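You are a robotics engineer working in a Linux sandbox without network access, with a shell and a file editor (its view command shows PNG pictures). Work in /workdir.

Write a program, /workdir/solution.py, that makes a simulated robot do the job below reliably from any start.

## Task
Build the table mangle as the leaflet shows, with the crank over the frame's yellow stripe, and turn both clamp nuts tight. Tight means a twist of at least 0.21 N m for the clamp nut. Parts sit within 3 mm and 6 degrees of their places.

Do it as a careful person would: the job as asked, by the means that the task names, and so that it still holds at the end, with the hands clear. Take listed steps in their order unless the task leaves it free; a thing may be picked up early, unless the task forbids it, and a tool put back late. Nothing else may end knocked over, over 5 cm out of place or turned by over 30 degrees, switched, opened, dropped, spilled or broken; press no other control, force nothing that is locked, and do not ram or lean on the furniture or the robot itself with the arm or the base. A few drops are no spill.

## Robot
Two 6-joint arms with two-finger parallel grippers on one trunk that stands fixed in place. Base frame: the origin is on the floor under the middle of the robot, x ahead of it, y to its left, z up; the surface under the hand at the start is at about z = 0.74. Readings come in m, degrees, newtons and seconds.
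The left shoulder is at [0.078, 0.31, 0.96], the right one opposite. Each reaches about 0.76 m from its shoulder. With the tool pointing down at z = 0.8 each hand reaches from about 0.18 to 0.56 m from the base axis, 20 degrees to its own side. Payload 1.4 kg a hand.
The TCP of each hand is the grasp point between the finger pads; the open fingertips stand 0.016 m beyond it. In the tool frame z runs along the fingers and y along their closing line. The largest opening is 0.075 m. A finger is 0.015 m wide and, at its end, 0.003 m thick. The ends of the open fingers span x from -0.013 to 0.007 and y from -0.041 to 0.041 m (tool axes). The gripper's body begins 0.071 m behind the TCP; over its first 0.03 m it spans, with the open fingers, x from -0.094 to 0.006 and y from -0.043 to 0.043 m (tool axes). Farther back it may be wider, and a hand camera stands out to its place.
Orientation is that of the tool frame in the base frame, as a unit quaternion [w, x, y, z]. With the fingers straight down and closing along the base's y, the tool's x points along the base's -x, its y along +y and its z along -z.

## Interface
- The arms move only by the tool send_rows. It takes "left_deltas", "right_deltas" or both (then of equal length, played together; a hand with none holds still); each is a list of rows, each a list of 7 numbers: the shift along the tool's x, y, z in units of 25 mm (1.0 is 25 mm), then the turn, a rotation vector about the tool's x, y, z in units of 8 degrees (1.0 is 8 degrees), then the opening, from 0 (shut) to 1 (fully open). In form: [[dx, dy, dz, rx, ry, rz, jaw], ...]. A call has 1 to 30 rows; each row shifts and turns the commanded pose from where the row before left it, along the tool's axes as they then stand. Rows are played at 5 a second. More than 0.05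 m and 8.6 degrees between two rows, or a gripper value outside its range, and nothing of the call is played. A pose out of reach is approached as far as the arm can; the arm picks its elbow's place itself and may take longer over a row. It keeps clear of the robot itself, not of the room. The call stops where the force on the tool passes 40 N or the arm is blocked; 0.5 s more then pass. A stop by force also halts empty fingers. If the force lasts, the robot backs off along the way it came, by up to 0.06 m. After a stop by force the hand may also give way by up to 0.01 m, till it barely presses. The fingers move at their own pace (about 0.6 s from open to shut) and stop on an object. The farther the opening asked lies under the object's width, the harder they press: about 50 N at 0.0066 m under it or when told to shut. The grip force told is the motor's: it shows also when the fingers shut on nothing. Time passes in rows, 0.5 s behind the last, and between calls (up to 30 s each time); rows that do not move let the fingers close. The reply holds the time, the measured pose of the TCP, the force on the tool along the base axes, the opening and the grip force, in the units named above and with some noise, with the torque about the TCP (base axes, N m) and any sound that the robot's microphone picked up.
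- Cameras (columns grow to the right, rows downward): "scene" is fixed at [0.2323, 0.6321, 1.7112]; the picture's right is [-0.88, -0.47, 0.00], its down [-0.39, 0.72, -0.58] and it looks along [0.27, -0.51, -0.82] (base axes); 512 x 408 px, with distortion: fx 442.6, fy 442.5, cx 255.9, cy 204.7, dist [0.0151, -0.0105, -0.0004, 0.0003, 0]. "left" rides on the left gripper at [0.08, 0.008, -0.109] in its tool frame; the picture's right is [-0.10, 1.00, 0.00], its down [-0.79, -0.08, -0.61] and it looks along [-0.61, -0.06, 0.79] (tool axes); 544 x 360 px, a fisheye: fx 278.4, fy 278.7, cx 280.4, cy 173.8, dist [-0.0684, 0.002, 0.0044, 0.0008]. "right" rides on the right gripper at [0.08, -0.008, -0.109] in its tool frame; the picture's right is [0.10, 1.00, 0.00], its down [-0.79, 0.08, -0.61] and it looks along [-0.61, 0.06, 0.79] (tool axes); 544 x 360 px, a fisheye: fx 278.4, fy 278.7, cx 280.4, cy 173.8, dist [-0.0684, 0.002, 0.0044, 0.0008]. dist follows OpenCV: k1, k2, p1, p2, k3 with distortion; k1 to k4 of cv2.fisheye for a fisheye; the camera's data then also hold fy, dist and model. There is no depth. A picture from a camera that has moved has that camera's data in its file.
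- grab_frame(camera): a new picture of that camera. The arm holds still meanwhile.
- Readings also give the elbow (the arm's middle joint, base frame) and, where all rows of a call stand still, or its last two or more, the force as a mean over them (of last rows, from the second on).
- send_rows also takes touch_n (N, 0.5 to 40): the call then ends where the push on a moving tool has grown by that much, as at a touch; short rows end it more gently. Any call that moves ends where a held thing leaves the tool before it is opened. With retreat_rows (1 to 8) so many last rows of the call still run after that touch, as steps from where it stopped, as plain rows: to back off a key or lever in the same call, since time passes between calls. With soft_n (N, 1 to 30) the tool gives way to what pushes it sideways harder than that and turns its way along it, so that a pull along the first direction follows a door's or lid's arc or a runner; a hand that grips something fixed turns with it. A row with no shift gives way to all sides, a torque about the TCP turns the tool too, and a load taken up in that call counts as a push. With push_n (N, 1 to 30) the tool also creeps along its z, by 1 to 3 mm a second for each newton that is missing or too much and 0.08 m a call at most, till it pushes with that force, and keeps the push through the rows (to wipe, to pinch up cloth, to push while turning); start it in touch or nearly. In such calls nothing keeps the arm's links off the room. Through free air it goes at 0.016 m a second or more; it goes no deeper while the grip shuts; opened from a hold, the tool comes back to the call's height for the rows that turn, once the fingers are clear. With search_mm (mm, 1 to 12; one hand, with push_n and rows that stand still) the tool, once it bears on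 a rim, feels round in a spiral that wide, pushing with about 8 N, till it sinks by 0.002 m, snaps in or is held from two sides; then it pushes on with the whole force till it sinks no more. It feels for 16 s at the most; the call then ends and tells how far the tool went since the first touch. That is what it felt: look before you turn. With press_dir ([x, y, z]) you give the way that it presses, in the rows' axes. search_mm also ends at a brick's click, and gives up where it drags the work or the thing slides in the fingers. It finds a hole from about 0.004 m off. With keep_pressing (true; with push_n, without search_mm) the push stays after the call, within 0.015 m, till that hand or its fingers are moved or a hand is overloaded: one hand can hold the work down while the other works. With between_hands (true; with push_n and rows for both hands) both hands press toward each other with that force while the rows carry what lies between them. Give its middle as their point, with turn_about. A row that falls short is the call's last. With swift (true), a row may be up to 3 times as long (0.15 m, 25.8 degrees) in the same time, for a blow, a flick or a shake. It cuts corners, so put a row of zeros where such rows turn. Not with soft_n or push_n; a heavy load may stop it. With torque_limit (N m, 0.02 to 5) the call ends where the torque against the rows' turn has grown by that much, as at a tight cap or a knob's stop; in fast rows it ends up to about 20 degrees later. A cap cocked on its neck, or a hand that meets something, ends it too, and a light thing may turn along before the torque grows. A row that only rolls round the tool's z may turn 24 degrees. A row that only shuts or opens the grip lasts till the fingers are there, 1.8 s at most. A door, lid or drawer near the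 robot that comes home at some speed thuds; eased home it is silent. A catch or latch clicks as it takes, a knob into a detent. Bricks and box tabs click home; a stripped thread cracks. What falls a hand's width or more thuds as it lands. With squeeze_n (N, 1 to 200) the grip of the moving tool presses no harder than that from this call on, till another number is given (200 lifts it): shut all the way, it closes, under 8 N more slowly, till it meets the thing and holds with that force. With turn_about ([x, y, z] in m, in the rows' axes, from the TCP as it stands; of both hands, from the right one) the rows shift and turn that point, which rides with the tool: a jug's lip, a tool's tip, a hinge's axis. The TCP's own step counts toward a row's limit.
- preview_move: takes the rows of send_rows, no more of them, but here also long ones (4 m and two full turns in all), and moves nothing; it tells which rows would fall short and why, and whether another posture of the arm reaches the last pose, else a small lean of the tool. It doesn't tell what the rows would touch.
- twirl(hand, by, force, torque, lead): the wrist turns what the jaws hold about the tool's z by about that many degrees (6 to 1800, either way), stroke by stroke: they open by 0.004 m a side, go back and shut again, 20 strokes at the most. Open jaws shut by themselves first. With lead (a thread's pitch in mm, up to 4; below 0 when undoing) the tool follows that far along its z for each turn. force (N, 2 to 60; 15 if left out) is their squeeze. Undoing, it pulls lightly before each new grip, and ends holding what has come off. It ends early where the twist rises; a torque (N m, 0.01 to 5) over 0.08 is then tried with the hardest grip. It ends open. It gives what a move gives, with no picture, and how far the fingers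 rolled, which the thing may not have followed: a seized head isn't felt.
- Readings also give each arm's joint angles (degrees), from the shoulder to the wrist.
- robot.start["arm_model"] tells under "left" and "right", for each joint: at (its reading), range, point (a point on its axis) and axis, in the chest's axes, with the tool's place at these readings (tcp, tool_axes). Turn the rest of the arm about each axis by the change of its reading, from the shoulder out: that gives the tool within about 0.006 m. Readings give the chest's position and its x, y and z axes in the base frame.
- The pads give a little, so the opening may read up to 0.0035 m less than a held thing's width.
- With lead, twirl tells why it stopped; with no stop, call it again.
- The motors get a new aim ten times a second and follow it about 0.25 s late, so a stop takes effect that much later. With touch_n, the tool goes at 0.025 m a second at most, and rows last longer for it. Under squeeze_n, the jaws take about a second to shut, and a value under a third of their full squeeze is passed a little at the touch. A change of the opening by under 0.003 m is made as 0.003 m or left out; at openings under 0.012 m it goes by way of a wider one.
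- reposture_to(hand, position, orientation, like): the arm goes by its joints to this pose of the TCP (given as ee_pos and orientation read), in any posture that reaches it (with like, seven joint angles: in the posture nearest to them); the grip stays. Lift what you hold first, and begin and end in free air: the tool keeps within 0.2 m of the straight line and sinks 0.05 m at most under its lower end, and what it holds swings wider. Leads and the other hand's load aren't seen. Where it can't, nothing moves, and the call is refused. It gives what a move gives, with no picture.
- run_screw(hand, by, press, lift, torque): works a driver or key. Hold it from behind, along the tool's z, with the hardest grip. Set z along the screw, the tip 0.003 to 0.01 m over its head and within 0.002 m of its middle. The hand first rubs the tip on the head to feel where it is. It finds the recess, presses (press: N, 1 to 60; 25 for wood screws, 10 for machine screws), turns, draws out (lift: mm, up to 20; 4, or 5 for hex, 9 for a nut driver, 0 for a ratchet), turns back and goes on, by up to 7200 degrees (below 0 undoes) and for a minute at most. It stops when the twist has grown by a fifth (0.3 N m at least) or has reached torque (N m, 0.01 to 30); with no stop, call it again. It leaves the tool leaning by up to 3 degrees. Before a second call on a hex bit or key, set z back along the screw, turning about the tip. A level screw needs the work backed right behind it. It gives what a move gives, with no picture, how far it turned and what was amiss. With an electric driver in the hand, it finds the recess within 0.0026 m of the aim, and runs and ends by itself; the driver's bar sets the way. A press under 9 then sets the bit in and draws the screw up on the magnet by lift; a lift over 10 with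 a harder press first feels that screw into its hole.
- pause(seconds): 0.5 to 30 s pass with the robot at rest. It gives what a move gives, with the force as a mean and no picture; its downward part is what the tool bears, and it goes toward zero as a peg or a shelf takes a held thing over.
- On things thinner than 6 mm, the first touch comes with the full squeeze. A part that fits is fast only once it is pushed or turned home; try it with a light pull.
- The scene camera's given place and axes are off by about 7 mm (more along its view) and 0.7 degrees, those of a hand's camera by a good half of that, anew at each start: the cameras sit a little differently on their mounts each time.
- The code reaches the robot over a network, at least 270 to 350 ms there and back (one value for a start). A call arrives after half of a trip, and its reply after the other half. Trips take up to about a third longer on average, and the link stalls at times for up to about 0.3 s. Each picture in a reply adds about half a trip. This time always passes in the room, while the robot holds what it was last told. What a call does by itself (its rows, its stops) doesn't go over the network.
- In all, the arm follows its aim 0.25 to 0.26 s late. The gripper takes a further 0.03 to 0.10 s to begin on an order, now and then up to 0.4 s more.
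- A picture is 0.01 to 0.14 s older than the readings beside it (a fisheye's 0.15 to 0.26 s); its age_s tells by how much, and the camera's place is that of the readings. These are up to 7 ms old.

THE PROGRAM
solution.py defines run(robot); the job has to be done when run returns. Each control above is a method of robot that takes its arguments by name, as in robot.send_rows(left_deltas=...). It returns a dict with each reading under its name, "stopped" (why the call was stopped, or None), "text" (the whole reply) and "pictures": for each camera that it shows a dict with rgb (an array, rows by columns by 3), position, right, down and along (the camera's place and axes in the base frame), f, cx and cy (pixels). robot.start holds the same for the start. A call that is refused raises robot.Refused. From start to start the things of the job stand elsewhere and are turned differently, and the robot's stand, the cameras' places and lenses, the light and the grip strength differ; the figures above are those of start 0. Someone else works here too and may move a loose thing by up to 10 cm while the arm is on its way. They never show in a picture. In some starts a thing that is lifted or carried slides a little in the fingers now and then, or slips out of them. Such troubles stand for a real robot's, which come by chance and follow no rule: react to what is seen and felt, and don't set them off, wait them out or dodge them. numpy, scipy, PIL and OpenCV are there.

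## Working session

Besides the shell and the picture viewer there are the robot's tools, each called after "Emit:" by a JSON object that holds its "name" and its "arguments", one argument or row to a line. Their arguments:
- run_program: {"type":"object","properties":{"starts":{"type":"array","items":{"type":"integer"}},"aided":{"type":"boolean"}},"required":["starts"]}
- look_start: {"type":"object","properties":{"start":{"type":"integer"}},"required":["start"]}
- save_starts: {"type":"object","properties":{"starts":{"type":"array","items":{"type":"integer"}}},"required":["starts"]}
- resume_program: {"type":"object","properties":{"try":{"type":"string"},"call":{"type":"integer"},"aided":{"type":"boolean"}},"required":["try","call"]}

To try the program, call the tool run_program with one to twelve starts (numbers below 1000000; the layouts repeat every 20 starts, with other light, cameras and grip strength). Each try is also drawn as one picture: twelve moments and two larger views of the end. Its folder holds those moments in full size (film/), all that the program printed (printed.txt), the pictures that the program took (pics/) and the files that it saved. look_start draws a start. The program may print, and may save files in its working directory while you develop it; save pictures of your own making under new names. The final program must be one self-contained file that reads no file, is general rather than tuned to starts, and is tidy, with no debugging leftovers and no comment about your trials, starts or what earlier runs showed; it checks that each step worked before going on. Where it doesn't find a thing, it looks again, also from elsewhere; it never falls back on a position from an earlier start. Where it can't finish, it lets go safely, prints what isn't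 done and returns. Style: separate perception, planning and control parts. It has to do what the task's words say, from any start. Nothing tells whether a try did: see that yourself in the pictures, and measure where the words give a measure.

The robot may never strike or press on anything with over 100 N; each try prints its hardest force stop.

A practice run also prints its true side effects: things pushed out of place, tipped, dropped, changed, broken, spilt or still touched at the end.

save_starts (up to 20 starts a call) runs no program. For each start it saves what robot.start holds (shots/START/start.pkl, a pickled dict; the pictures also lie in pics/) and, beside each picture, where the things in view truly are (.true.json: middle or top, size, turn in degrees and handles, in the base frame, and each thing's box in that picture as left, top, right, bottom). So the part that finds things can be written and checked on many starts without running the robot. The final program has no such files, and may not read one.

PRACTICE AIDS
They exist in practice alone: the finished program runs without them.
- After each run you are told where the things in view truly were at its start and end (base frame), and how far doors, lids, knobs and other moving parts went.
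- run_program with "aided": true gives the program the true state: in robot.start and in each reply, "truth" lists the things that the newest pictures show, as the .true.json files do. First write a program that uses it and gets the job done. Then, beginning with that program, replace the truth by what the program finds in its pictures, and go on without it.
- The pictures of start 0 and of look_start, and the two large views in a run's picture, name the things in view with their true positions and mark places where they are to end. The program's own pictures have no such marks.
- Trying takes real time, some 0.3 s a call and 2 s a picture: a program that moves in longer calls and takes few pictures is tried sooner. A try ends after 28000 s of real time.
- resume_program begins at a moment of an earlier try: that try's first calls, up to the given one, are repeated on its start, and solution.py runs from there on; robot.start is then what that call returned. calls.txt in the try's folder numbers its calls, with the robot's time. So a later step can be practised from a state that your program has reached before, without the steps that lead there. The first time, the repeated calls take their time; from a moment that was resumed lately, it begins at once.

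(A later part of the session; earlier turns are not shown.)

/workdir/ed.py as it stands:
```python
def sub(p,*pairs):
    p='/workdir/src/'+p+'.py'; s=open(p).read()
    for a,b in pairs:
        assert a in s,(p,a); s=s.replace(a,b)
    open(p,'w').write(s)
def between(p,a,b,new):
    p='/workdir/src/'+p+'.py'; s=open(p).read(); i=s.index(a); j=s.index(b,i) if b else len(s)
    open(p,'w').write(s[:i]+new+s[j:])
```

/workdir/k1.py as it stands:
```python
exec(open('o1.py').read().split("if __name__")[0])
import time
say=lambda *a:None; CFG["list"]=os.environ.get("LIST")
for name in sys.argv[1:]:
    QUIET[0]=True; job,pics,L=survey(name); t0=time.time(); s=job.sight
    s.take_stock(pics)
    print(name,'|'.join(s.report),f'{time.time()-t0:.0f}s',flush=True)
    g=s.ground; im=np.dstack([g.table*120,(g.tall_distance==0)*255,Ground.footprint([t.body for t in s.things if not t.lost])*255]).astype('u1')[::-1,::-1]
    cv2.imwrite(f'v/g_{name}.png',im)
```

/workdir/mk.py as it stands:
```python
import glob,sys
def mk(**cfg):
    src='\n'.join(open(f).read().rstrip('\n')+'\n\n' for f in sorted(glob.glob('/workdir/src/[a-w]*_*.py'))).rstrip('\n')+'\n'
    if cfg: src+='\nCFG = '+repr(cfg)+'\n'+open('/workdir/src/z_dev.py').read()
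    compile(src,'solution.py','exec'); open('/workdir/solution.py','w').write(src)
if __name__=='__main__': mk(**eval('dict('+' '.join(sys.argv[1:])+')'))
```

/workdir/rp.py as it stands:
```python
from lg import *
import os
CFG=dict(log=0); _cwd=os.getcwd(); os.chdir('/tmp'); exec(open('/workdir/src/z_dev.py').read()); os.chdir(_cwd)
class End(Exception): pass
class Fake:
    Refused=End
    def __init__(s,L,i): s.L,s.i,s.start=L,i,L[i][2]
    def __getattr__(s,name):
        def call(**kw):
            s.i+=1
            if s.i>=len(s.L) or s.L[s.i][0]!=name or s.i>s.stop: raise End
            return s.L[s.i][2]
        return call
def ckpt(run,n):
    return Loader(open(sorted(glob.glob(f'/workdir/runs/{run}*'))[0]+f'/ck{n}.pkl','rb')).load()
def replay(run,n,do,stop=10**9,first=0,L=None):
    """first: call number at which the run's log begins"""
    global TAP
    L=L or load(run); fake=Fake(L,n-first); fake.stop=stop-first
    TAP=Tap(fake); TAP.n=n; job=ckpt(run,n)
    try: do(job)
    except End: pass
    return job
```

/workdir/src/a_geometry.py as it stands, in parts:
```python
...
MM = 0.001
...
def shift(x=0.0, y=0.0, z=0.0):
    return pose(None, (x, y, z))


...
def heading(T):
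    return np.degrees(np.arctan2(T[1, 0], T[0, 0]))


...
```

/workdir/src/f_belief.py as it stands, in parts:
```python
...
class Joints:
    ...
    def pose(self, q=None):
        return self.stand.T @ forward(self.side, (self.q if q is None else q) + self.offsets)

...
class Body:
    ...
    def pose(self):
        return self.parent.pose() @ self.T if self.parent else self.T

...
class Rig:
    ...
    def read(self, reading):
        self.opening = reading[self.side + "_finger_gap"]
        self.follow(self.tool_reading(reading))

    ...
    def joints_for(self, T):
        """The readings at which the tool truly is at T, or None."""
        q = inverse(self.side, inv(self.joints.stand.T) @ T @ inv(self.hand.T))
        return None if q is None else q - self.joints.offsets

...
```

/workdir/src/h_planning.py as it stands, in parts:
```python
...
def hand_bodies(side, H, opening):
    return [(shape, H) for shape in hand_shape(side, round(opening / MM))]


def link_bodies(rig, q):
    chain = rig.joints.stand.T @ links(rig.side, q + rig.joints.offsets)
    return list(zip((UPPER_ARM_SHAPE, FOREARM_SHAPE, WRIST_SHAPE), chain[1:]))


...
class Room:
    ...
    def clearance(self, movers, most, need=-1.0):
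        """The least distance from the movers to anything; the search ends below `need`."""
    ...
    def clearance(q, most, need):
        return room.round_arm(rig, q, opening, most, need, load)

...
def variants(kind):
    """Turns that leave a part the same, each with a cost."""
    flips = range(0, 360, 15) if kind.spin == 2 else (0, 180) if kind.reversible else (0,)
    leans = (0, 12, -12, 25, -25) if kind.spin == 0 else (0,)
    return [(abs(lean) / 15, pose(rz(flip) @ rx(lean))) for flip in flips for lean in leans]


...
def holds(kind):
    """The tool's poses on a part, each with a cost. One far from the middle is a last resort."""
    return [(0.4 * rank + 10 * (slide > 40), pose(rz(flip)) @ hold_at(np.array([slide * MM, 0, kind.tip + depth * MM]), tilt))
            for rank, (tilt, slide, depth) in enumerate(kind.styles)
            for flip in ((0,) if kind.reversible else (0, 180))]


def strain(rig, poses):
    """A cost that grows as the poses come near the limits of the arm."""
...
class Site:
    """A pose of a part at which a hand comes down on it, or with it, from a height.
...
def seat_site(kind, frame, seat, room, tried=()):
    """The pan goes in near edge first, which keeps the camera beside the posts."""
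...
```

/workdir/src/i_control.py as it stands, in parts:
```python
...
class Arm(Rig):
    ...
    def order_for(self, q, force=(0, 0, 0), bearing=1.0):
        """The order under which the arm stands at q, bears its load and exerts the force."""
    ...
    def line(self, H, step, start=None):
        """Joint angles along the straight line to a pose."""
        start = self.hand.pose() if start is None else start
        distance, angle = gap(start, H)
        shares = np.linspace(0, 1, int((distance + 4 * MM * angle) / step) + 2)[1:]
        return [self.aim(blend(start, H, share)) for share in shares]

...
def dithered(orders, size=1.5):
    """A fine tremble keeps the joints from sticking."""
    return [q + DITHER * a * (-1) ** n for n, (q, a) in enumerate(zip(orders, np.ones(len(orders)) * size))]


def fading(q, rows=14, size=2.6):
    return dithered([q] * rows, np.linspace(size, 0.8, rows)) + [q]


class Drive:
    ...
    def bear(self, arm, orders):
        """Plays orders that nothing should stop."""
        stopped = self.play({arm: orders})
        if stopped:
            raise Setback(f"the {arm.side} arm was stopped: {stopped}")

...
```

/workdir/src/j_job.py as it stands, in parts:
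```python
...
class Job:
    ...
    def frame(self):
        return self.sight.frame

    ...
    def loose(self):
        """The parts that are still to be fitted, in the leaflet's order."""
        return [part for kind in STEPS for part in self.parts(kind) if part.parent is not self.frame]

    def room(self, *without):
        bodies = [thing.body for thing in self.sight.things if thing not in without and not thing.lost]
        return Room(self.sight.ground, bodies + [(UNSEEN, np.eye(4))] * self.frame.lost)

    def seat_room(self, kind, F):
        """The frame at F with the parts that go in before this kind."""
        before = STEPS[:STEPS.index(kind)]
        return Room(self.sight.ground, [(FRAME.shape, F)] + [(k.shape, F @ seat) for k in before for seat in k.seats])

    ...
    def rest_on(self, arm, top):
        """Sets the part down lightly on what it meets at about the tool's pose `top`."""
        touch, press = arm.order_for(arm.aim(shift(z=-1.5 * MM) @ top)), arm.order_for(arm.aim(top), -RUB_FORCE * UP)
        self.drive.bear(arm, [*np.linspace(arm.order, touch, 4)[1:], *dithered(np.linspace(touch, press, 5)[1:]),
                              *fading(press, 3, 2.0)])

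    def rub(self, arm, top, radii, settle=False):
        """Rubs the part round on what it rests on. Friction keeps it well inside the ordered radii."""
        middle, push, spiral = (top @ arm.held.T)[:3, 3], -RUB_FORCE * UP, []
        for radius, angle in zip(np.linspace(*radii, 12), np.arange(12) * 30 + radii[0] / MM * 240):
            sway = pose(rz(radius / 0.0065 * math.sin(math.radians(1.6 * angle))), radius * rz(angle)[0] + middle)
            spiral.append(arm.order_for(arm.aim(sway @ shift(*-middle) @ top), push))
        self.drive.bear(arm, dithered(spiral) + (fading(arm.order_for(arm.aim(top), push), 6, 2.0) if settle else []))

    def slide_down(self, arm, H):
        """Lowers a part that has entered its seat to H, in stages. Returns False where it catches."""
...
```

```bash
cd /workdir; grep -v "stops so far: 1$" runs/038_start18/dev.txt | sed 's/ fr \[.*//; s/  */ /g' | cut -c1-150 | awk '/fit_part crank/{f=1} f' | head -90
```

```text
[198 576s] ===== fit_part crank roller
[198 576s] offset [381.9 -55.7] ends [-311.6 220.8 -55.7] [-89.2 0.8 -56.1]
[198 576s] ===== carry crank roller left (20, 0, 0) cost 3.3
[198 576s] take crank roller left (20, 0, 0) cost 3.3
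[201 589s] spot l crank roller True sc 0.72 n 260 su 1.7 
[204 603s] align 2 calls, miss [-1.1 0.4 -1.7]
[205 605s] jaws left 40.0 F 50.1
[207 607s] spot l frame True sc 0.49 n 217 su 3.2 mo [ 1.7 0.7 2.2 0.1 -0.1 0. ] / sc 0.37 n 219 su 0.8 err [ 0.9 1.1 -0.1]
[207 607s] spot l crank roller True sc 0.54 n 239 su 1.4 / sc 0.43 n 243 su 1.6 
[207 607s] set_down left left (20, 0, 0) cost 3.3
[209 612s] spot l crank roller True sc 0.53 n 245 su 0.9 / sc 0.56 n 240 su 0.4 
[210 618s] let_go left
[212 622s] jaws left 44.9 F 0.2
[214 623s] spot l crank roller True sc 0.76 n 233 su 2.4 
[214 623s] take crank roller left (0, 3, 0) cost 3.5
[216 630s] spot l crank roller True sc 0.71 n 297 su 2.5 
[218 640s] align 1 calls, miss [-0.6 -0.8 -0.7]
[219 642s] jaws left 39.8 F 50.1
[221 644s] spot l crank roller True sc 0.71 n 148 su 0.3 
[221 644s] insert left left (0, 3, 0) cost 3.5
[225 659s] spot l crank roller True sc 0.46 n 147 su 1.0 / sc 0.52 n 148 su 0.3 mo [ 0. 0.9 -0.4 -0.3 -0.6 -1.5] 
[227 668s] align 2 calls, miss [-0.2 -1.4 1.1] [ 0.4 -1.4 0.2]
[228 668s] spot l crank roller True sc 0.52 n 148 su 0.2 / sc 0.55 n 146 su 0.3 
[229 672s] rest [-2.7 1.7 -7.3] [-2.9 1.7 -6.1]
[231 681s] slide_down False [ 2.6 -0.7 39.8] [ 2.5 -0.7 39.1]
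[233 689s] turn_to right crank roller
[235 694s] spot l crank roller True sc 0.48 n 148 su 0.1 / sc 0.54 n 147 su 0.3 mo [ 0. 0.8 -0.5 0.3 -0.7 -1.5] 
[236 694s] spot r crank roller True sc 0.45 n 201 su 2.1 / sc 0.48 n 202 su 1.4 
[238 704s] align 2 calls, miss [-0.2 0.2 -0.4] [-0.2 0.2 0.2]
[239 704s] spot l crank roller True sc 0.50 n 146 su 0.3 / sc 0.58 n 148 su 0.4 mo [-0.3 1. -0.6 0.1 -0.8 -1.4] 
[240 704s] spot r crank roller True sc 0.43 n 195 su 1.0 / sc 0.41 n 197 su 1.5 
[241 708s] rest [-3.1 0.7 -6.6] [-2.8 0.7 -6.2]
[244 722s] slide_down False [ 3. 0.2 12.9] [ 2.8 0.2 10.7]
[246 732s] turn_to right crank roller
[248 735s] spot l crank roller True sc 0.52 n 147 su 1.7 / sc 0.63 n 149 su 0.3 mo [-0.1 0.8 -0.6 -0.1 -0.7 -1.4] 
[249 735s] spot r crank roller True sc 0.43 n 252 su 2.4 / sc 0.42 n 257 su 0.6 
[251 745s] align 2 calls, miss [ 0.2 -0.5 -2.4] [ 0.1 -0.5 -2.4]
[252 745s] spot l crank roller True sc 0.29 n 147 su 2.0 / sc 0.56 n 150 su 1.1 mo [-0.1 4.2 -1.1 -0.9 -0.3 -0.5] 
[253 745s] spot r crank roller True sc 0.41 n 233 su 2.5 / sc 0.40 n 224 su 1.0 
[254 751s] align 1 calls, miss [-0.5 1.4 -0.5] [-0.1 1.4 -0.1]
[255 751s] spot l crank roller True sc 0.58 n 150 su 1.0 
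[256 751s] spot r crank roller True sc 0.42 n 243 su 1.6 / sc 0.42 n 239 su 0.7 
[258 760s] align 2 calls, miss [-0.8 0.6 -2.5] [-0.5 0.6 -2.5]
[259 763s] rest [-3. 1.3 -3.5] [-3.1 1.3 -3.2]
[260 767s] rub [-4.9 -0.4 -3.9] [-2.4 -0.4 -3.9]
[262 776s] slide_down False [ 2.6 -0.5 42.1] [ 2.9 -0.5 40.2]
[264 784s] turn_to right crank roller
[266 786s] spot l crank roller True sc 0.47 n 150 su 0.6 / sc 0.48 n 152 su 0.5 
[267 786s] spot r crank roller True sc 0.42 n 200 su 2.1 / sc 0.43 n 201 su 0.4 
[269 796s] align 2 calls, miss [-0.7 0.9 -3.2] [-1.2 0.9 -2.2]
[270 796s] spot l crank roller True sc 0.50 n 151 su 1.0 / sc 0.52 n 153 su 0.4 
[271 796s] spot r crank roller True sc 0.45 n 197 su 1.3 / sc 0.44 n 203 su 0.7 
[272 801s] align 1 calls, miss [-1.3 0.2 1.1] [-1.3 0.2 0.5]
[273 801s] spot l crank roller True sc 0.50 n 151 su 1.0 / sc 0.53 n 151 su 0.4 
[274 801s] spot r crank roller True sc 0.45 n 201 su 1.8 / sc 0.42 n 203 su 0.5 
[275 805s] rest [-2.9 0. -5.1] [-2.4 0. -5.6]
[277 815s] slide_down False [ 2.9 -0.9 40.7] [ 3. -0.9 39.4]
[279 823s] SETBACK a crank roller doesn't go in
[279 823s] put_aside left
[280 826s] set_down left left (0, 3, 0) cost 1.1
[284 839s] spot l crank roller True sc 0.51 n 151 su 0.9 / sc 0.57 n 154 su 0.5 mo [ 1.3 -0. -0.1 -1.1 1.1 2.1] 
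[285 845s] let_go left
[287 848s] jaws left 44.9 F 0.1
[289 850s] spot l crank roller True sc 0.73 n 280 su 2.7 
[290 856s] NOTE fitted 1 tight 0
[290 856s] end, cpu 12
```

```bash
cd /workdir && python - <<'E'
from ed import *
between('j_job','    def slide_down','    def offset_from_seat','''    def slide_down(self, arm, H):
        """Lowers a part that has entered its seat to H, in stages. Returns False where it catches."""
        def height():
            return arm.hand.pose()[2, 3] - H[2, 3]

        for stage in np.linspace(height(), 3 * MM, int((height() + 0.02) / 0.03) + 1)[1:]:
            qs = arm.line(shift(z=stage) @ H, 0.003, shift(z=height()) @ H)
            self.drive.bear(arm, dithered([arm.order_for(q) for q in qs]) + fading(arm.order_for(qs[-1]), 6, 2.0))
            if height() > stage + 6 * MM:
                self.rub(arm, shift(z=stage) @ H, (4 * MM, 3 * MM), settle=True)
            if height() > stage + 6 * MM:
                return False
        self.rest_on(arm, H)
        self.rub(arm, H, (4 * MM, 3 * MM), settle=True)
        return True

''')
E
grep -h "slide_down False" runs/03[245]_*/dev.txt | wc -l; grep "slide_down False" runs/03[45]_*/dev.txt | cut -c6-120 | head -20; (python k1.py 035_start19 035_start23 035_start15 > /tmp/a.txt 2>&1 &); python k1.py 035_start18 035_start28 035_start21; sleep 8; cat /tmp/a.txt
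```

```text
16
034_start15/dev.txt:[369 1023s]   slide_down False [-0.  -2.  46.6] [ 0.6 -2.1 41.1]
034_start2/dev.txt:[207 601s]   slide_down False [ 1.8 -1.3 40.5] [ 1.6 -1.3 39.2]
034_start7/dev.txt:[164 473s]   slide_down False [ 2.7 -1.3 41.5] [ 3.5 -1.3 40.5]
035_start15/dev.txt:[231 708s]   slide_down False [ 2.  -2.2 49.5] [ 2.  -2.3 42.5]
035_start19/dev.txt:[171 521s]   slide_down False [ 3.1 -0.8 11.7] [ 2.9 -0.8  9.7]
035_start29/dev.txt:[118 371s]   slide_down False [ 2.2 -0.7 41.4] [ 2.8 -0.7 40.6]
035_start29/dev.txt:[129 404s]   slide_down False [ 3.2 -0.6 44.3] [ 2.9 -0.6 41.7]
035_start31/dev.txt:[176 509s]   slide_down False [ 2.6 -0.8 11.7] [ 2.6 -0.8 10.3]
035_start18 frame 1.03/0.77 1,2|top 1.33/0.86 1,-1|drip 1.32/0.60 3,-0|press 1.26/0.29 2,-1|crank 1.11/0.80 2,-1|rubbe 1.21/1.20,0.37 1,1|rubbe 1.20/0.32,0.25 1,0|clamp 1.26/1.26 0,1|clamp 1.26/ 1,1|feed 1.63/1.36,0.41 0,0|feed 1.36/0.46,0.27 0,0|beari 1.12/1.07 2,0|beari 1.08/ 1,1|ribbe 0.89/0.48 0,-0|rolle 0.70/0.39? 1,0 65s
035_start28 frame 1.05/0.79 5,2|top 1.50/0.32 4,1|drip 1.29/0.70 4,0|press 1.26/0.49 4,0|crank 1.21/0.91 3,0|rubbe 1.19/1.19,0.46 1,1|rubbe 1.19/0.46,0.25 1,1|clamp 1.13/1.10 2,1|clamp 1.10/ 1,1|feed 1.82/1.70 3,0|feed 1.70/ 3,-0|beari 1.04/1.01 1,0|beari 1.01/ 1,1|ribbe 0.96/0.41 3,-0|rolle 0.62/0.22? 4,0 65s
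035_start21 frame 1.04/0.70 3,2|top 1.32/0.43 1,-0|drip 1.29/0.81 6,0|press 1.30/0.71 1,-3|crank 1.20/1.07 2,-2|rubbe 1.22/1.19,0.36 2,1|rubbe 1.19/0.36,0.36 2,0|clamp 1.21/1.12 3,1|clamp 1.13/ 2,1|feed 1.78/1.61 1,0|feed 1.62/ 1,0|beari 1.07/1.03 2,1|beari 1.03/ 3,1|ribbe 0.00/0.38? LOST|rolle 0.72/? 3,0 66s
035_start19 frame 1.02/0.41 1,2|top 1.36/1.28 1,-3|drip 1.17/0.69 1,-0|press 1.14/0.25 1,-1|crank 1.01/0.75 0,-0|rubbe 1.13/1.11,0.42 1,1|rubbe 1.11/0.41,0.41 4,1|clamp 1.05/0.95 1,1|clamp 0.95/ 2,1|feed 1.34/0.35,0.32 2,0|feed 1.09/0.51,0.39 2,-0|beari 1.02/0.94 2,0|beari 0.95/ 1,1|ribbe 0.47/0.43? 34,-0,-90° BAD|rolle 0.69/0.42? 1,0 76s
035_start23 frame 0.96/0.79 3,2|top 1.07/1.07 7,2 BAD|drip 1.24/0.86 5,0|press 0.97/0.72 7,1|crank 1.05/0.75 2,-2|rubbe 1.16/1.12,0.39 2,1|rubbe 1.12/0.39,0.33 7,1 BAD|clamp 1.15/1.11 2,1|clamp 1.11/ 3,1|feed 1.19/0.93 3,1|feed 0.92/0.29,0.27 1,0|beari 0.99/0.86 0,0|beari 0.85/ 1,0|ribbe 0.77/0.48? 1,-0|rolle 0.92/ 2,0 70s
```

```bash
cd /workdir && python mk.py "do='print(job.build())'" && mkdir -p bak && cp -r src bak/src_039
```

```text
(no output)
```

Emit:
{"name": "run_program", "arguments": {
  "starts": [35,48,39,43,38,32,34,36],
  "aided": true
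}}

```text
start 35: the program ran to its end; ended at 1442 s after 492 calls; force stops 1, the hardest at 40 N; side effects: none; picture: runs/039_start35/film.png
truly, at the start (base frame, m): mangle frame middle [0.51, 0.115, 0.836], turned -175.0 degrees; crank roller middle [0.482, 0.358, 0.759], turned 2.0 degrees; pressure roller middle [0.447, 0.446, 0.766], turned 2.0 degrees; drip pan middle [0.473, 0.574, 0.75], turned 22.0 degrees; mangle top bar middle [0.591, -0.146, 0.768], turned 161.0 degrees; bearing block middle [0.309, 0.21, 0.753], turned 139.0 degrees; feed board middle [0.479, -0.262, 0.758], turned -22.0 degrees; rubber spring middle [0.28, 0.096, 0.748], turned -1.0 degrees; bearing block middle [0.35, -0.067, 0.753], turned 27.0 degrees; feed board middle [0.507, -0.193, 0.758], turned -22.0 degrees; rubber spring middle [0.574, 0.257, 0.748], turned 52.0 degrees; clamp nut middle [0.333, 0.102, 0.747], turned -170.0 degrees; clamp nut middle [0.318, 0.008, 0.747], turned -138.0 degrees; roller rest middle [0.448, 0.411, 0.754], turned -88.0 degrees; ribbed board middle [0.511, -0.184, 0.747], turned -112.0 degrees
truly, at the end (base frame, m): mangle frame middle [0.426, 0.105, 0.836], turned 99.0 degrees; crank roller middle [0.44, 0.141, 0.815], turned 99.0 degrees; pressure roller middle [0.426, 0.105, 0.86], turned -81.0 degrees; drip pan middle [0.426, 0.106, 0.762], turned -81.0 degrees; mangle top bar middle [0.591, -0.146, 0.768], turned 161.0 degrees; bearing block middle [0.411, 0.213, 0.886], turned 99.0 degrees; feed board middle [0.394, -0.379, 0.744], turned -59.0 degrees; rubber spring middle [0.443, -0.004, 0.899], turned -64.0 degrees; bearing block middle [0.443, -0.004, 0.886], turned -81.0 degrees; feed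 board middle [0.507, -0.193, 0.758], turned -22.0 degrees; rubber spring middle [0.41, 0.214, 0.899], turned 80.0 degrees; clamp nut middle [0.27, -0.028, 0.747], turned 160.0 degrees; clamp nut middle [0.318, 0.008, 0.747], turned -138.0 degrees; roller rest middle [0.448, 0.409, 0.754], turned -89.0 degrees; ribbed board middle [0.511, -0.184, 0.747], turned -112.0 degrees
[63 192s] STOPPED stopped in row 24 (right hand): the arm was blocked; the commanded pose is now the measure
[77 238s] STOPPED stopped in row 24 (right hand): the arm was blocked; the commanded pose is now the measure
[95 297s] STOPPED stopped in row 30 (left hand): the arm was blocked; the commanded pose is now the measured
[127 384s] STOPPED stopped in row 8 (left hand): the force on the tool passed its limit at 40 N (the readings
[127 384s] SETBACK the left arm was stopped: stopped in row 8 (left hand): the force on the tool passed its l
[137 424s] STOPPED stopped in row 12 (left hand): the arm was blocked; the commanded pose is now the measured
[244 752s] SETBACK a crank roller doesn't go in
[454 1337s] SETBACK a feed board doesn't go in
[467 1378s] SETBACK the fingers didn't close on a feed board
[491 1427s] SETBACK no way to bring a feed board
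[491 1427s] SETBACK no way to bring a feed board
[491 1427s] SETBACK no way to bring a feed board
[491 1427s] SETBACK no way to bring a feed board
[491 1427s] SETBACK no way to bring a feed board
no way to bring a feed board
[492 1442s] NOTE fitted 7 tight 0
[492 1442s] end, cpu 113

start 48: the program ran to its end; ended at 2111 s after 725 calls; force stops 0; side effects: none; picture: runs/039_start48/film.png
truly, at the start (base frame, m): mangle frame middle [0.483, 0.002, 0.836], turned 115.0 degrees; crank roller middle [0.458, 0.224, 0.759], turned 1.0 degrees; pressure roller middle [0.424, 0.312, 0.766], turned 1.0 degrees; drip pan middle [0.535, 0.436, 0.75], turned 170.0 degrees; mangle top bar middle [0.488, -0.232, 0.768], turned 169.0 degrees; bearing block middle [0.244, 0.152, 0.753], turned 108.0 degrees; feed board middle [0.384, -0.394, 0.758], turned -16.0 degrees; rubber spring middle [0.251, -0.195, 0.748], turned -61.0 degrees; bearing block middle [0.293, 0.083, 0.753], turned -65.0 degrees; feed board middle [0.405, -0.322, 0.758], turned -16.0 degrees; rubber spring middle [0.324, -0.031, 0.748], turned 103.0 degrees; clamp nut middle [0.23, -0.305, 0.747], turned -11.0 degrees; clamp nut middle [0.318, -0.081, 0.747], turned 156.0 degrees; ribbed board middle [0.408, -0.312, 0.747], turned -106.0 degrees; roller rest middle [0.425, 0.277, 0.754], turned -89.0 degrees
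truly, at the end (base frame, m): mangle frame middle [0.423, 0.003, 0.836], turned 92.0 degrees; crank roller middle [0.44, 0.037, 0.81], turned 92.0 degrees; pressure roller middle [0.423, 0.004, 0.86], turned -88.0 degrees; drip pan middle [0.423, 0.004, 0.762], turned 92.0 degrees; mangle top bar middle [0.423, 0.003, 0.922], turned -89.0 degrees; bearing block middle [0.426, -0.107, 0.885], turned -88.0 degrees; feed board middle [0.48, 0.005, 0.826], turned 92.0 degrees; rubber spring middle [0.426, -0.107, 0.898], turned -116.0 degrees; bearing block middle [0.42, 0.113, 0.885], turned -88.0 degrees; feed board middle [0.367, 0.002, 0.826], turned 92.0 degrees; clamp nut middle [0.448, -0.106, 0.923], turned 22.0 degrees; clamp nut middle [0.398, 0.112, 0.923], turned 149.0 degrees; ribbed board middle [0.408, -0.312, 0.747], turned -106.0 degrees; roller rest middle [0.425, 0.277, 0.754], turned -89.0 degrees
[67 193s] SETBACK a bearing block isn't where it was
[78 219s] NOTE beari 0.00/0.40,0.31? LOST
[119 330s] SETBACK a drip pan has moved
[139 378s] SETBACK a drip pan has shifted in the fingers
[153 409s] SETBACK a drip pan has shifted in the fingers
[180 491s] SETBACK the drip pan doesn't come up to its rim
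[216 598s] SETBACK a drip pan doesn't sit in its place
[345 1005s] SETBACK a bearing block has moved
None
[725 2111s] NOTE fitted 12 tight 2
[725 2111s] end, cpu 111

start 39: the program ran to its end; ended at 1055 s after 356 calls; force stops 0; side effects: none; picture: runs/039_start39/film.png
truly, at the start (base frame, m): mangle frame middle [0.567, -0.079, 0.836], turned -92.0 degrees; crank roller middle [0.526, 0.13, 0.759], turned 2.0 degrees; pressure roller middle [0.49, 0.217, 0.766], turned 2.0 degrees; drip pan middle [0.452, 0.364, 0.75], turned -143.0 degrees; mangle top bar middle [0.477, -0.365, 0.768], turned 23.0 degrees; bearing block middle [0.359, -0.218, 0.753], turned -44.0 degrees; feed board middle [0.54, -0.512, 0.758], turned 23.0 degrees; rubber spring middle [0.682, -0.175, 0.748], turned -116.0 degrees; bearing block middle [0.328, 0.075, 0.753], turned -40.0 degrees; feed board middle [0.51, -0.443, 0.758], turned 23.0 degrees; rubber spring middle [0.437, -0.1, 0.748], turned -23.0 degrees; clamp nut middle [0.357, -0.055, 0.747], turned 33.0 degrees; clamp nut middle [0.419, -0.038, 0.747], turned 44.0 degrees; ribbed board middle [0.506, -0.434, 0.747], turned -67.0 degrees; roller rest middle [0.491, 0.182, 0.754], turned -88.0 degrees
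truly, at the end (base frame, m): mangle frame middle [0.425, -0.037, 0.836], turned -92.0 degrees; crank roller middle [0.405, -0.07, 0.815], turned -92.0 degrees; pressure roller middle [0.425, -0.037, 0.86], turned -92.0 degrees; drip pan middle [0.424, -0.037, 0.762], turned 89.0 degrees; mangle top bar middle [0.477, -0.365, 0.768], turned 23.0 degrees; bearing block middle [0.422, -0.148, 0.886], turned -92.0 degrees; feed board middle [0.54, -0.512, 0.758], turned 23.0 degrees; rubber spring middle [0.421, -0.148, 0.898], turned -133.0 degrees; bearing block middle [0.428, 0.073, 0.886], turned 88.0 degrees; feed board middle [0.51, -0.443, 0.758], turned 23.0 degrees; rubber spring middle [0.428, 0.074, 0.899], turned 69.0 degrees; clamp nut middle [0.424, -0.3, 0.747], turned -12.0 degrees; clamp nut middle [0.326, 0.146, 0.747], turned 44.0 degrees; ribbed board middle [0.506, -0.434, 0.747], turned -67.0 degrees; roller rest middle [0.491, 0.183, 0.754], turned -88.0 degrees
[26 52s] NOTE ribbe 0.57/0.42? 34,-0,90° BAD
[29 91s] SETBACK a bearing block has moved
[179 530s] STOPPED stopped in row 14 (right hand): the arm was blocked; the commanded pose is now the measure
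[355 1049s] SETBACK no way to bring a feed board
[355 1049s] SETBACK no way to bring a feed board
[355 1049s] SETBACK no way to bring a feed board
[355 1049s] SETBACK no way to bring a feed board
[355 1049s] SETBACK no way to bring a feed board
[355 1049s] SETBACK no way to bring a feed board
[355 1049s] SETBACK no way to bring a feed board
no way to bring a feed board
[356 1054s] NOTE fitted 7 tight 0
[356 1054s] end, cpu 90

start 43: the program ran to its end; ended at 2274 s after 755 calls; force stops 0; side effects: none; picture: runs/039_start43/film.png
truly, at the start (base frame, m): mangle frame middle [0.59, 0.053, 0.836], turned -95.0 degrees; crank roller middle [0.557, 0.258, 0.759], turned 2.0 degrees; pressure roller middle [0.661, 0.553, 0.76], turned 158.0 degrees; drip pan middle [0.621, 0.432, 0.75], turned -176.0 degrees; mangle top bar middle [0.561, -0.22, 0.767], turned 19.0 degrees; bearing block middle [0.398, 0.164, 0.753], turned 170.0 degrees; feed board middle [0.519, -0.397, 0.758], turned 13.0 degrees; rubber spring middle [0.672, -0.119, 0.748], turned 46.0 degrees; bearing block middle [0.381, 0.0, 0.753], turned -79.0 degrees; feed board middle [0.501, -0.324, 0.758], turned 13.0 degrees; rubber spring middle [0.449, -0.021, 0.748], turned -18.0 degrees; clamp nut middle [0.455, -0.102, 0.747], turned -3.0 degrees; clamp nut middle [0.454, 0.172, 0.747], turned 29.0 degrees; ribbed board middle [0.499, -0.314, 0.747], turned -77.0 degrees; roller rest middle [0.523, 0.311, 0.754], turned -88.0 degrees
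truly, at the end (base frame, m): mangle frame middle [0.435, 0.017, 0.836], turned -89.0 degrees; crank roller middle [0.418, -0.016, 0.81], turned -89.0 degrees; pressure roller middle [0.436, 0.018, 0.86], turned 91.0 degrees; drip pan middle [0.434, 0.017, 0.762], turned 91.0 degrees; mangle top bar middle [0.434, 0.018, 0.922], turned 91.0 degrees; bearing block middle [0.434, 0.128, 0.885], turned -89.0 degrees; feed board middle [0.491, 0.019, 0.826], turned 91.0 degrees; rubber spring middle [0.436, -0.094, 0.898], turned 32.0 degrees; bearing block middle [0.437, -0.093, 0.885], turned -89.0 degrees; feed board middle [0.378, 0.016, 0.826], turned 91.0 degrees; rubber spring middle [0.433, 0.128, 0.898], turned 37.0 degrees; clamp nut middle [0.459, -0.092, 0.923], turned -25.0 degrees; clamp nut middle [0.412, 0.127, 0.923], turned 3.0 degrees; ribbed board middle [0.499, -0.314, 0.747], turned -77.0 degrees; roller rest middle [0.523, 0.311, 0.754], turned -88.0 degrees
[143 411s] SETBACK a drip pan has shifted in the fingers
[167 495s] SETBACK the drip pan doesn't go in
[190 575s] SETBACK the drip pan doesn't go in
[227 694s] SETBACK a drip pan doesn't sit in its place
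[358 1098s] SETBACK a rubber spring isn't where it was
None
[755 2274s] NOTE fitted 12 tight 2
[755 2274s] end, cpu 106

start 38: the program ran to its end; ended at 2431 s after 829 calls; force stops 0; side effects: none; picture: runs/039_start38/film.png
truly, at the start (base frame, m): mangle frame middle [0.63, -0.041, 0.836], turned -72.0 degrees; crank roller middle [0.621, 0.178, 0.759], turned 0.0 degrees; pressure roller middle [0.588, 0.267, 0.766], turned 0.0 degrees; drip pan middle [0.56, 0.437, 0.75], turned -3.0 degrees; mangle top bar middle [0.604, -0.301, 0.767], turned -169.0 degrees; bearing block middle [0.44, 0.02, 0.753], turned 74.0 degrees; feed board middle [0.544, -0.469, 0.758], turned 10.0 degrees; rubber spring middle [0.478, -0.144, 0.748], turned -130.0 degrees; bearing block middle [0.482, -0.066, 0.753], turned 177.0 degrees; feed board middle [0.531, -0.395, 0.758], turned 10.0 degrees; rubber spring middle [0.562, -0.222, 0.748], turned -94.0 degrees; clamp nut middle [0.432, 0.132, 0.747], turned 27.0 degrees; clamp nut middle [0.411, -0.209, 0.747], turned 81.0 degrees; ribbed board middle [0.529, -0.385, 0.747], turned -80.0 degrees; roller rest middle [0.588, 0.232, 0.754], turned -90.0 degrees
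truly, at the end (base frame, m): mangle frame middle [0.474, -0.006, 0.836], turned -91.0 degrees; crank roller middle [0.456, -0.038, 0.83], turned -91.0 degrees; pressure roller middle [0.474, -0.006, 0.86], turned -91.0 degrees; drip pan middle [0.476, -0.005, 0.764], turned -91.0 degrees; mangle top bar middle [0.473, -0.006, 0.922], turned -91.0 degrees; bearing block middle [0.472, -0.117, 0.885], turned 89.0 degrees; feed board middle [0.53, -0.008, 0.826], turned 89.0 degrees; bearing block middle [0.477, 0.104, 0.885], turned -91.0 degrees; feed board middle [0.417, -0.005, 0.826], turned 89.0 degrees; rubber spring middle [0.471, -0.117, 0.898], turned -97.0 degrees; clamp nut middle [0.454, 0.104, 0.923], turned 18.0 degrees; clamp nut middle [0.493, -0.117, 0.923], turned 26.0 degrees; ribbed board middle [0.529, -0.385, 0.747], turned -80.0 degrees
[230 690s] SETBACK a pressure roller has shifted in the fingers
[439 1286s] SETBACK a feed board doesn't go in
[518 1507s] SETBACK a feed board doesn't go in
None
[829 2431s] NOTE fitted 12 tight 2
[829 2431s] end, cpu 120

start 32: the program ran to its end; ended at 1982 s after 674 calls; force stops 0; side effects: none; picture: runs/039_start32/film.png
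truly, at the start (base frame, m): mangle frame middle [0.501, -0.086, 0.836], turned -94.0 degrees; crank roller middle [0.469, 0.122, 0.759], turned 0.0 degrees; pressure roller middle [0.436, 0.211, 0.766], turned 0.0 degrees; drip pan middle [0.394, 0.391, 0.75], turned 69.0 degrees; mangle top bar middle [0.523, -0.39, 0.768], turned -15.0 degrees; bearing block middle [0.277, -0.126, 0.753], turned 63.0 degrees; feed board middle [0.481, -0.544, 0.758], turned -15.0 degrees; rubber spring middle [0.37, -0.259, 0.748], turned -156.0 degrees; bearing block middle [0.375, -0.14, 0.753], turned -24.0 degrees; feed board middle [0.5, -0.472, 0.758], turned -15.0 degrees; rubber spring middle [0.334, -0.008, 0.748], turned -96.0 degrees; clamp nut middle [0.575, -0.288, 0.747], turned -72.0 degrees; clamp nut middle [0.371, -0.062, 0.747], turned -168.0 degrees; roller rest middle [0.436, 0.176, 0.754], turned -90.0 degrees; ribbed board middle [0.503, -0.462, 0.747], turned -105.0 degrees
truly, at the end (base frame, m): mangle frame middle [0.436, -0.052, 0.836], turned -91.0 degrees; crank roller middle [0.418, -0.083, 0.81], turned -92.0 degrees; pressure roller middle [0.436, -0.051, 0.86], turned -91.0 degrees; drip pan middle [0.435, -0.052, 0.762], turned -91.0 degrees; mangle top bar middle [0.435, -0.052, 0.922], turned 89.0 degrees; bearing block middle [0.439, 0.058, 0.885], turned -91.0 degrees; feed board middle [0.492, -0.054, 0.826], turned 89.0 degrees; rubber spring middle [0.433, -0.162, 0.898], turned -161.0 degrees; bearing block middle [0.434, -0.162, 0.885], turned -91.0 degrees; feed board middle [0.379, -0.051, 0.826], turned 89.0 degrees; rubber spring middle [0.438, 0.059, 0.898], turned -50.0 degrees; clamp nut middle [0.455, -0.163, 0.923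], turned -74.0 degrees; clamp nut middle [0.417, 0.058, 0.923], turned -110.0 degrees; ribbed board middle [0.503, -0.462, 0.747], turned -105.0 degrees; roller rest middle [0.436, 0.176, 0.754], turned -90.0 degrees
[26 52s] NOTE rolle 0.48/0.46? 24,-0 BAD
[373 1088s] SETBACK a feed board doesn't go in
None
[674 1981s] NOTE fitted 12 tight 2
[674 1981s] end, cpu 102

start 34: the program ran to its end; ended at 1845 s after 622 calls; force stops 0; side effects: none; picture: runs/039_start34/film.png
truly, at the start (base frame, m): mangle frame middle [0.549, -0.046, 0.836], turned -88.0 degrees; crank roller middle [0.426, 0.171, 0.759], turned 1.0 degrees; pressure roller middle [0.392, 0.258, 0.766], turned 1.0 degrees; drip pan middle [0.426, 0.4, 0.75], turned -19.0 degrees; mangle top bar middle [0.442, -0.293, 0.768], turned 15.0 degrees; bearing block middle [0.307, 0.066, 0.753], turned -72.0 degrees; feed board middle [0.483, -0.448, 0.758], turned 15.0 degrees; rubber spring middle [0.363, -0.091, 0.748], turned -49.0 degrees; bearing block middle [0.375, 0.03, 0.753], turned -3.0 degrees; feed board middle [0.464, -0.375, 0.758], turned 15.0 degrees; rubber spring middle [0.396, -0.169, 0.748], turned 159.0 degrees; clamp nut middle [0.311, -0.075, 0.747], turned -30.0 degrees; clamp nut middle [0.421, -0.055, 0.747], turned -46.0 degrees; ribbed board middle [0.461, -0.366, 0.747], turned -75.0 degrees; roller rest middle [0.393, 0.223, 0.754], turned -89.0 degrees
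truly, at the end (base frame, m): mangle frame middle [0.436, -0.021, 0.836], turned -91.0 degrees; crank roller middle [0.421, -0.052, 0.806], turned -91.0 degrees; pressure roller middle [0.436, -0.02, 0.86], turned -91.0 degrees; drip pan middle [0.437, -0.02, 0.762], turned -91.0 degrees; mangle top bar middle [0.437, -0.02, 0.922], turned 89.0 degrees; bearing block middle [0.434, -0.13, 0.885], turned 89.0 degrees; feed board middle [0.493, -0.023, 0.826], turned 89.0 degrees; bearing block middle [0.438, 0.09, 0.885], turned 89.0 degrees; feed board middle [0.38, -0.019, 0.826], turned 89.0 degrees; rubber spring middle [0.433, -0.13, 0.898], turned 142.0 degrees; clamp nut middle [0.456, -0.131, 0.923], turned -54.0 degrees; clamp nut middle [0.417, 0.09, 0.923], turned -42.0 degrees; ribbed board middle [0.461, -0.366, 0.747], turned -75.0 degrees; roller rest middle [0.393, 0.223, 0.754], turned -89.0 degrees
[47 141s] SETBACK a rubber spring has moved
[116 344s] STOPPED stopped in row 24 (left hand): the arm was blocked; the commanded pose is now the measured
None
[622 1845s] NOTE fitted 12 tight 2
[622 1845s] end, cpu 98

start 36: the program ran to its end; ended at 1886 s after 636 calls; force stops 0; side effects: none; picture: runs/039_start36/film.png
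truly, at the start (base frame, m): mangle frame middle [0.545, -0.04, 0.836], turned -90.0 degrees; crank roller middle [0.536, 0.17, 0.759], turned -1.0 degrees; pressure roller middle [0.505, 0.259, 0.766], turned -1.0 degrees; drip pan middle [0.559, 0.421, 0.75], turned -9.0 degrees; mangle top bar middle [0.464, -0.246, 0.768], turned 170.0 degrees; bearing block middle [0.333, -0.119, 0.753], turned -62.0 degrees; feed board middle [0.46, -0.439, 0.758], turned 10.0 degrees; rubber spring middle [0.345, 0.15, 0.748], turned -145.0 degrees; bearing block middle [0.377, -0.028, 0.753], turned -160.0 degrees; feed board middle [0.447, -0.366, 0.758], turned 10.0 degrees; rubber spring middle [0.428, -0.14, 0.748], turned 30.0 degrees; clamp nut middle [0.388, 0.088, 0.747], turned 22.0 degrees; clamp nut middle [0.438, -0.555, 0.747], turned -87.0 degrees; ribbed board middle [0.445, -0.356, 0.747], turned -80.0 degrees; roller rest middle [0.505, 0.224, 0.754], turned -91.0 degrees
truly, at the end (base frame, m): mangle frame middle [0.434, -0.005, 0.836], turned -91.0 degrees; crank roller middle [0.417, -0.037, 0.81], turned -91.0 degrees; pressure roller middle [0.434, -0.004, 0.86], turned -91.0 degrees; drip pan middle [0.433, -0.004, 0.762], turned -91.0 degrees; mangle top bar middle [0.433, -0.005, 0.922], turned -91.0 degrees; bearing block middle [0.433, -0.116, 0.885], turned -91.0 degrees; feed board middle [0.49, -0.006, 0.826], turned 89.0 degrees; rubber spring middle [0.432, -0.116, 0.898], turned 124.0 degrees; bearing block middle [0.435, 0.106, 0.885], turned -91.0 degrees; feed board middle [0.377, -0.004, 0.826], turned 89.0 degrees; rubber spring middle [0.435, 0.106, 0.898], turned 102.0 degrees; clamp nut middle [0.413, 0.105, 0.923], turned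 57.0 degrees; clamp nut middle [0.455, -0.115, 0.923], turned -50.0 degrees; ribbed board middle [0.445, -0.356, 0.747], turned -80.0 degrees; roller rest middle [0.505, 0.224, 0.754], turned -91.0 degrees
[515 1521s] STOPPED stopped in row 25 (right hand): the held thing left the tool; the commanded pose is now th
[515 1521s] SETBACK the right arm was stopped: stopped in row 25 (right hand): the held thing left the tool; t
[524 1550s] STOPPED stopped in row 21 (right hand): the held thing left the tool; the commanded pose is now th
[524 1550s] SETBACK the right arm was stopped: stopped in row 21 (right hand): the held thing left the tool; t
None
[636 1886s] NOTE fitted 12 tight 2
[636 1886s] end, cpu 100
```

```bash
cd /workdir && cat > sh.sh <<'E'
#!/bin/bash
# sh.sh run from to : dev log between two call numbers
grep -v "TEXT stops so far: [0-9]*$" runs/$1/dev.txt | awk -v a=$2 -v b=$3 '{n=substr($1,2)+0} n>=a&&n<=b' | sed 's/ fr \[.*//; s/  */ /g; s/\[ /[/g; s/ [0-9]*s\]/]/' | cut -c1-${4:-140}
E
chmod +x sh.sh; ./sh.sh 039_start39 172 183; cat > t7.py <<'E'
exec(open('rp.py').read())
import sys
TAP=None
job=ckpt(sys.argv[1],int(sys.argv[2])); part=job.loose()[0]; kind=part.kind; F=job.frame.pose(); print(kind.name,part.pose()[:3,3]*1e3,heading(part.pose()),'seat',part.seat[:3,3],F[:2,3]*1e3,heading(F))
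seat=seat_site(kind,F,part.seat,job.seat_room(kind,F)); src=Site(kind,part.pose(),job.room(part))
for site,name in((src,'src'),(seat,'seat')):
  print(name)
  for rig in job.arms:
    out=[]
    for k,(c,hold) in enumerate(holds(part.kind)):
        for _,turn in variants(part.kind):
            H=site.T@turn@hold; q=rig.joints_for(H); st=strain(rig,[shift(z=site.rise)@H,H])
            if st<1e9:
                hands,cams=zip(*(hand_bodies(rig.side,shift(z=h)@H,part.kind.width+site.play) for h in (0,site.rise)))
                out.append(f'{part.kind.styles[k]} s{st:.1f} '.replace(', ',',')+'/'.join(f'{site.room.clearance(m,.05)*1e3:.0f}' for m in(hands,cams,link_bodies(rig,q)[1:])))
    print(' ',rig.side,'; '.join(out))
E
python t7.py 039_start39 355
```

```text
[178] jaws left 13.9 F 56.1 right 13.9 F 55.6
[178] haul
[179] STOPPED stopped in row 14 (right hand): the arm was blocked; the commanded pose is now the measured one
[179] TEXT stops so far: 1 | stopped in row 14 (right hand): the arm was blocked; the commanded pose is now the measured one
[181] jaws left 42.0 F 0.1 right 42.0 F 0.0
feed board [ 510.8 -443.3  753.4] 23.44029521425268 seat [ 0.  -0.1  0.1] [426.3 -37.3] -91.52356493086981
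src
  left 
  right (20,0,-4) s0.2 -0/50/50; (10,0,-4) s0.3 -0/50/50; (30,0,-4) s0.1 -0/37/50; (30,-20,-4) s0.1 -0/46/50; (45,0,-4) s0.2 -0/32/50; (0,0,-4) s0.9 -0/50/50; (45,-30,-4) s0.2 -0/38/50; (20,0,0) s0.2 2/50/50; (10,0,0) s0.3 3/50/50; (30,0,0) s0.1 3/44/50; (30,-20,0) s0.1 3/50/50; (45,0,0) s0.2 2/32/50; (0,0,0) s0.9 3/50/50; (45,-30,0) s0.2 3/40/50
seat
  left (20,0,-4) s0.2 -4/8/50; (10,0,-4) s0.4 -3/9/50; (30,0,-4) s0.1 -5/8/41; (30,-20,-4) s0.1 -5/14/38; (45,0,-4) s0.2 -9/14/24; (0,0,-4) s1.2 -3/17/38; (45,-30,-4) s0.2 -9/14/23; (20,0,0) s0.2 -3/8/50; (10,0,0) s0.5 -2/11/50; (30,0,0) s0.1 -4/8/43; (30,-20,0) s0.1 -4/14/40; (45,0,0) s0.2 -7/14/27; (0,0,0) s1.4 -2/19/42; (45,-30,0) s0.2 -7/14/27
  right (20,0,-4) s0.2 -4/8/50; (10,0,-4) s0.3 -3/9/50; (30,0,-4) s0.1 -5/8/50; (30,-20,-4) s0.1 -5/14/50; (45,0,-4) s0.2 -9/14/35; (0,0,-4) s0.6 -3/27/38; (45,-30,-4) s0.2 -9/14/36; (20,0,0) s0.2 -3/8/50; (10,0,0) s0.3 -2/11/50; (30,0,0) s0.1 -4/8/50; (30,-20,0) s0.1 -4/14/50; (45,0,0) s0.2 -7/14/38; (0,0,0) s0.6 -2/31/42; (45,-30,0) s0.2 -7/14/39
```

```bash
cd /workdir; wc -l src/*.py; cat sh.sh; cat ed.py
```

```text
   116 src/a_geometry.py
    76 src/b_kinematics.py
   104 src/c_solids.py
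   139 src/d_shapes.py
   245 src/e_vision.py
   207 src/f_belief.py
   236 src/g1_ground.py
   159 src/g2_sight.py
   494 src/h_planning.py
   157 src/i_control.py
   628 src/j_job.py
    76 src/x_base.py
    59 src/x_params.py
   233 src/z_dev.py
  2929 total
#!/bin/bash
# sh.sh run from to : dev log between two call numbers
grep -v "TEXT stops so far: [0-9]*$" runs/$1/dev.txt | awk -v a=$2 -v b=$3 '{n=substr($1,2)+0} n>=a&&n<=b' | sed 's/ fr \[.*//; s/  */ /g; s/\[ /[/g; s/ [0-9]*s\]/]/' | cut -c1-${4:-140}
def sub(p,*pairs):
    p='/workdir/src/'+p+'.py'; s=open(p).read()
    for a,b in pairs:
        assert a in s,(p,a); s=s.replace(a,b)
    open(p,'w').write(s)
def between(p,a,b,new):
    p='/workdir/src/'+p+'.py'; s=open(p).read(); i=s.index(a); j=s.index(b,i) if b else len(s)
    open(p,'w').write(s[:i]+new+s[j:])
```

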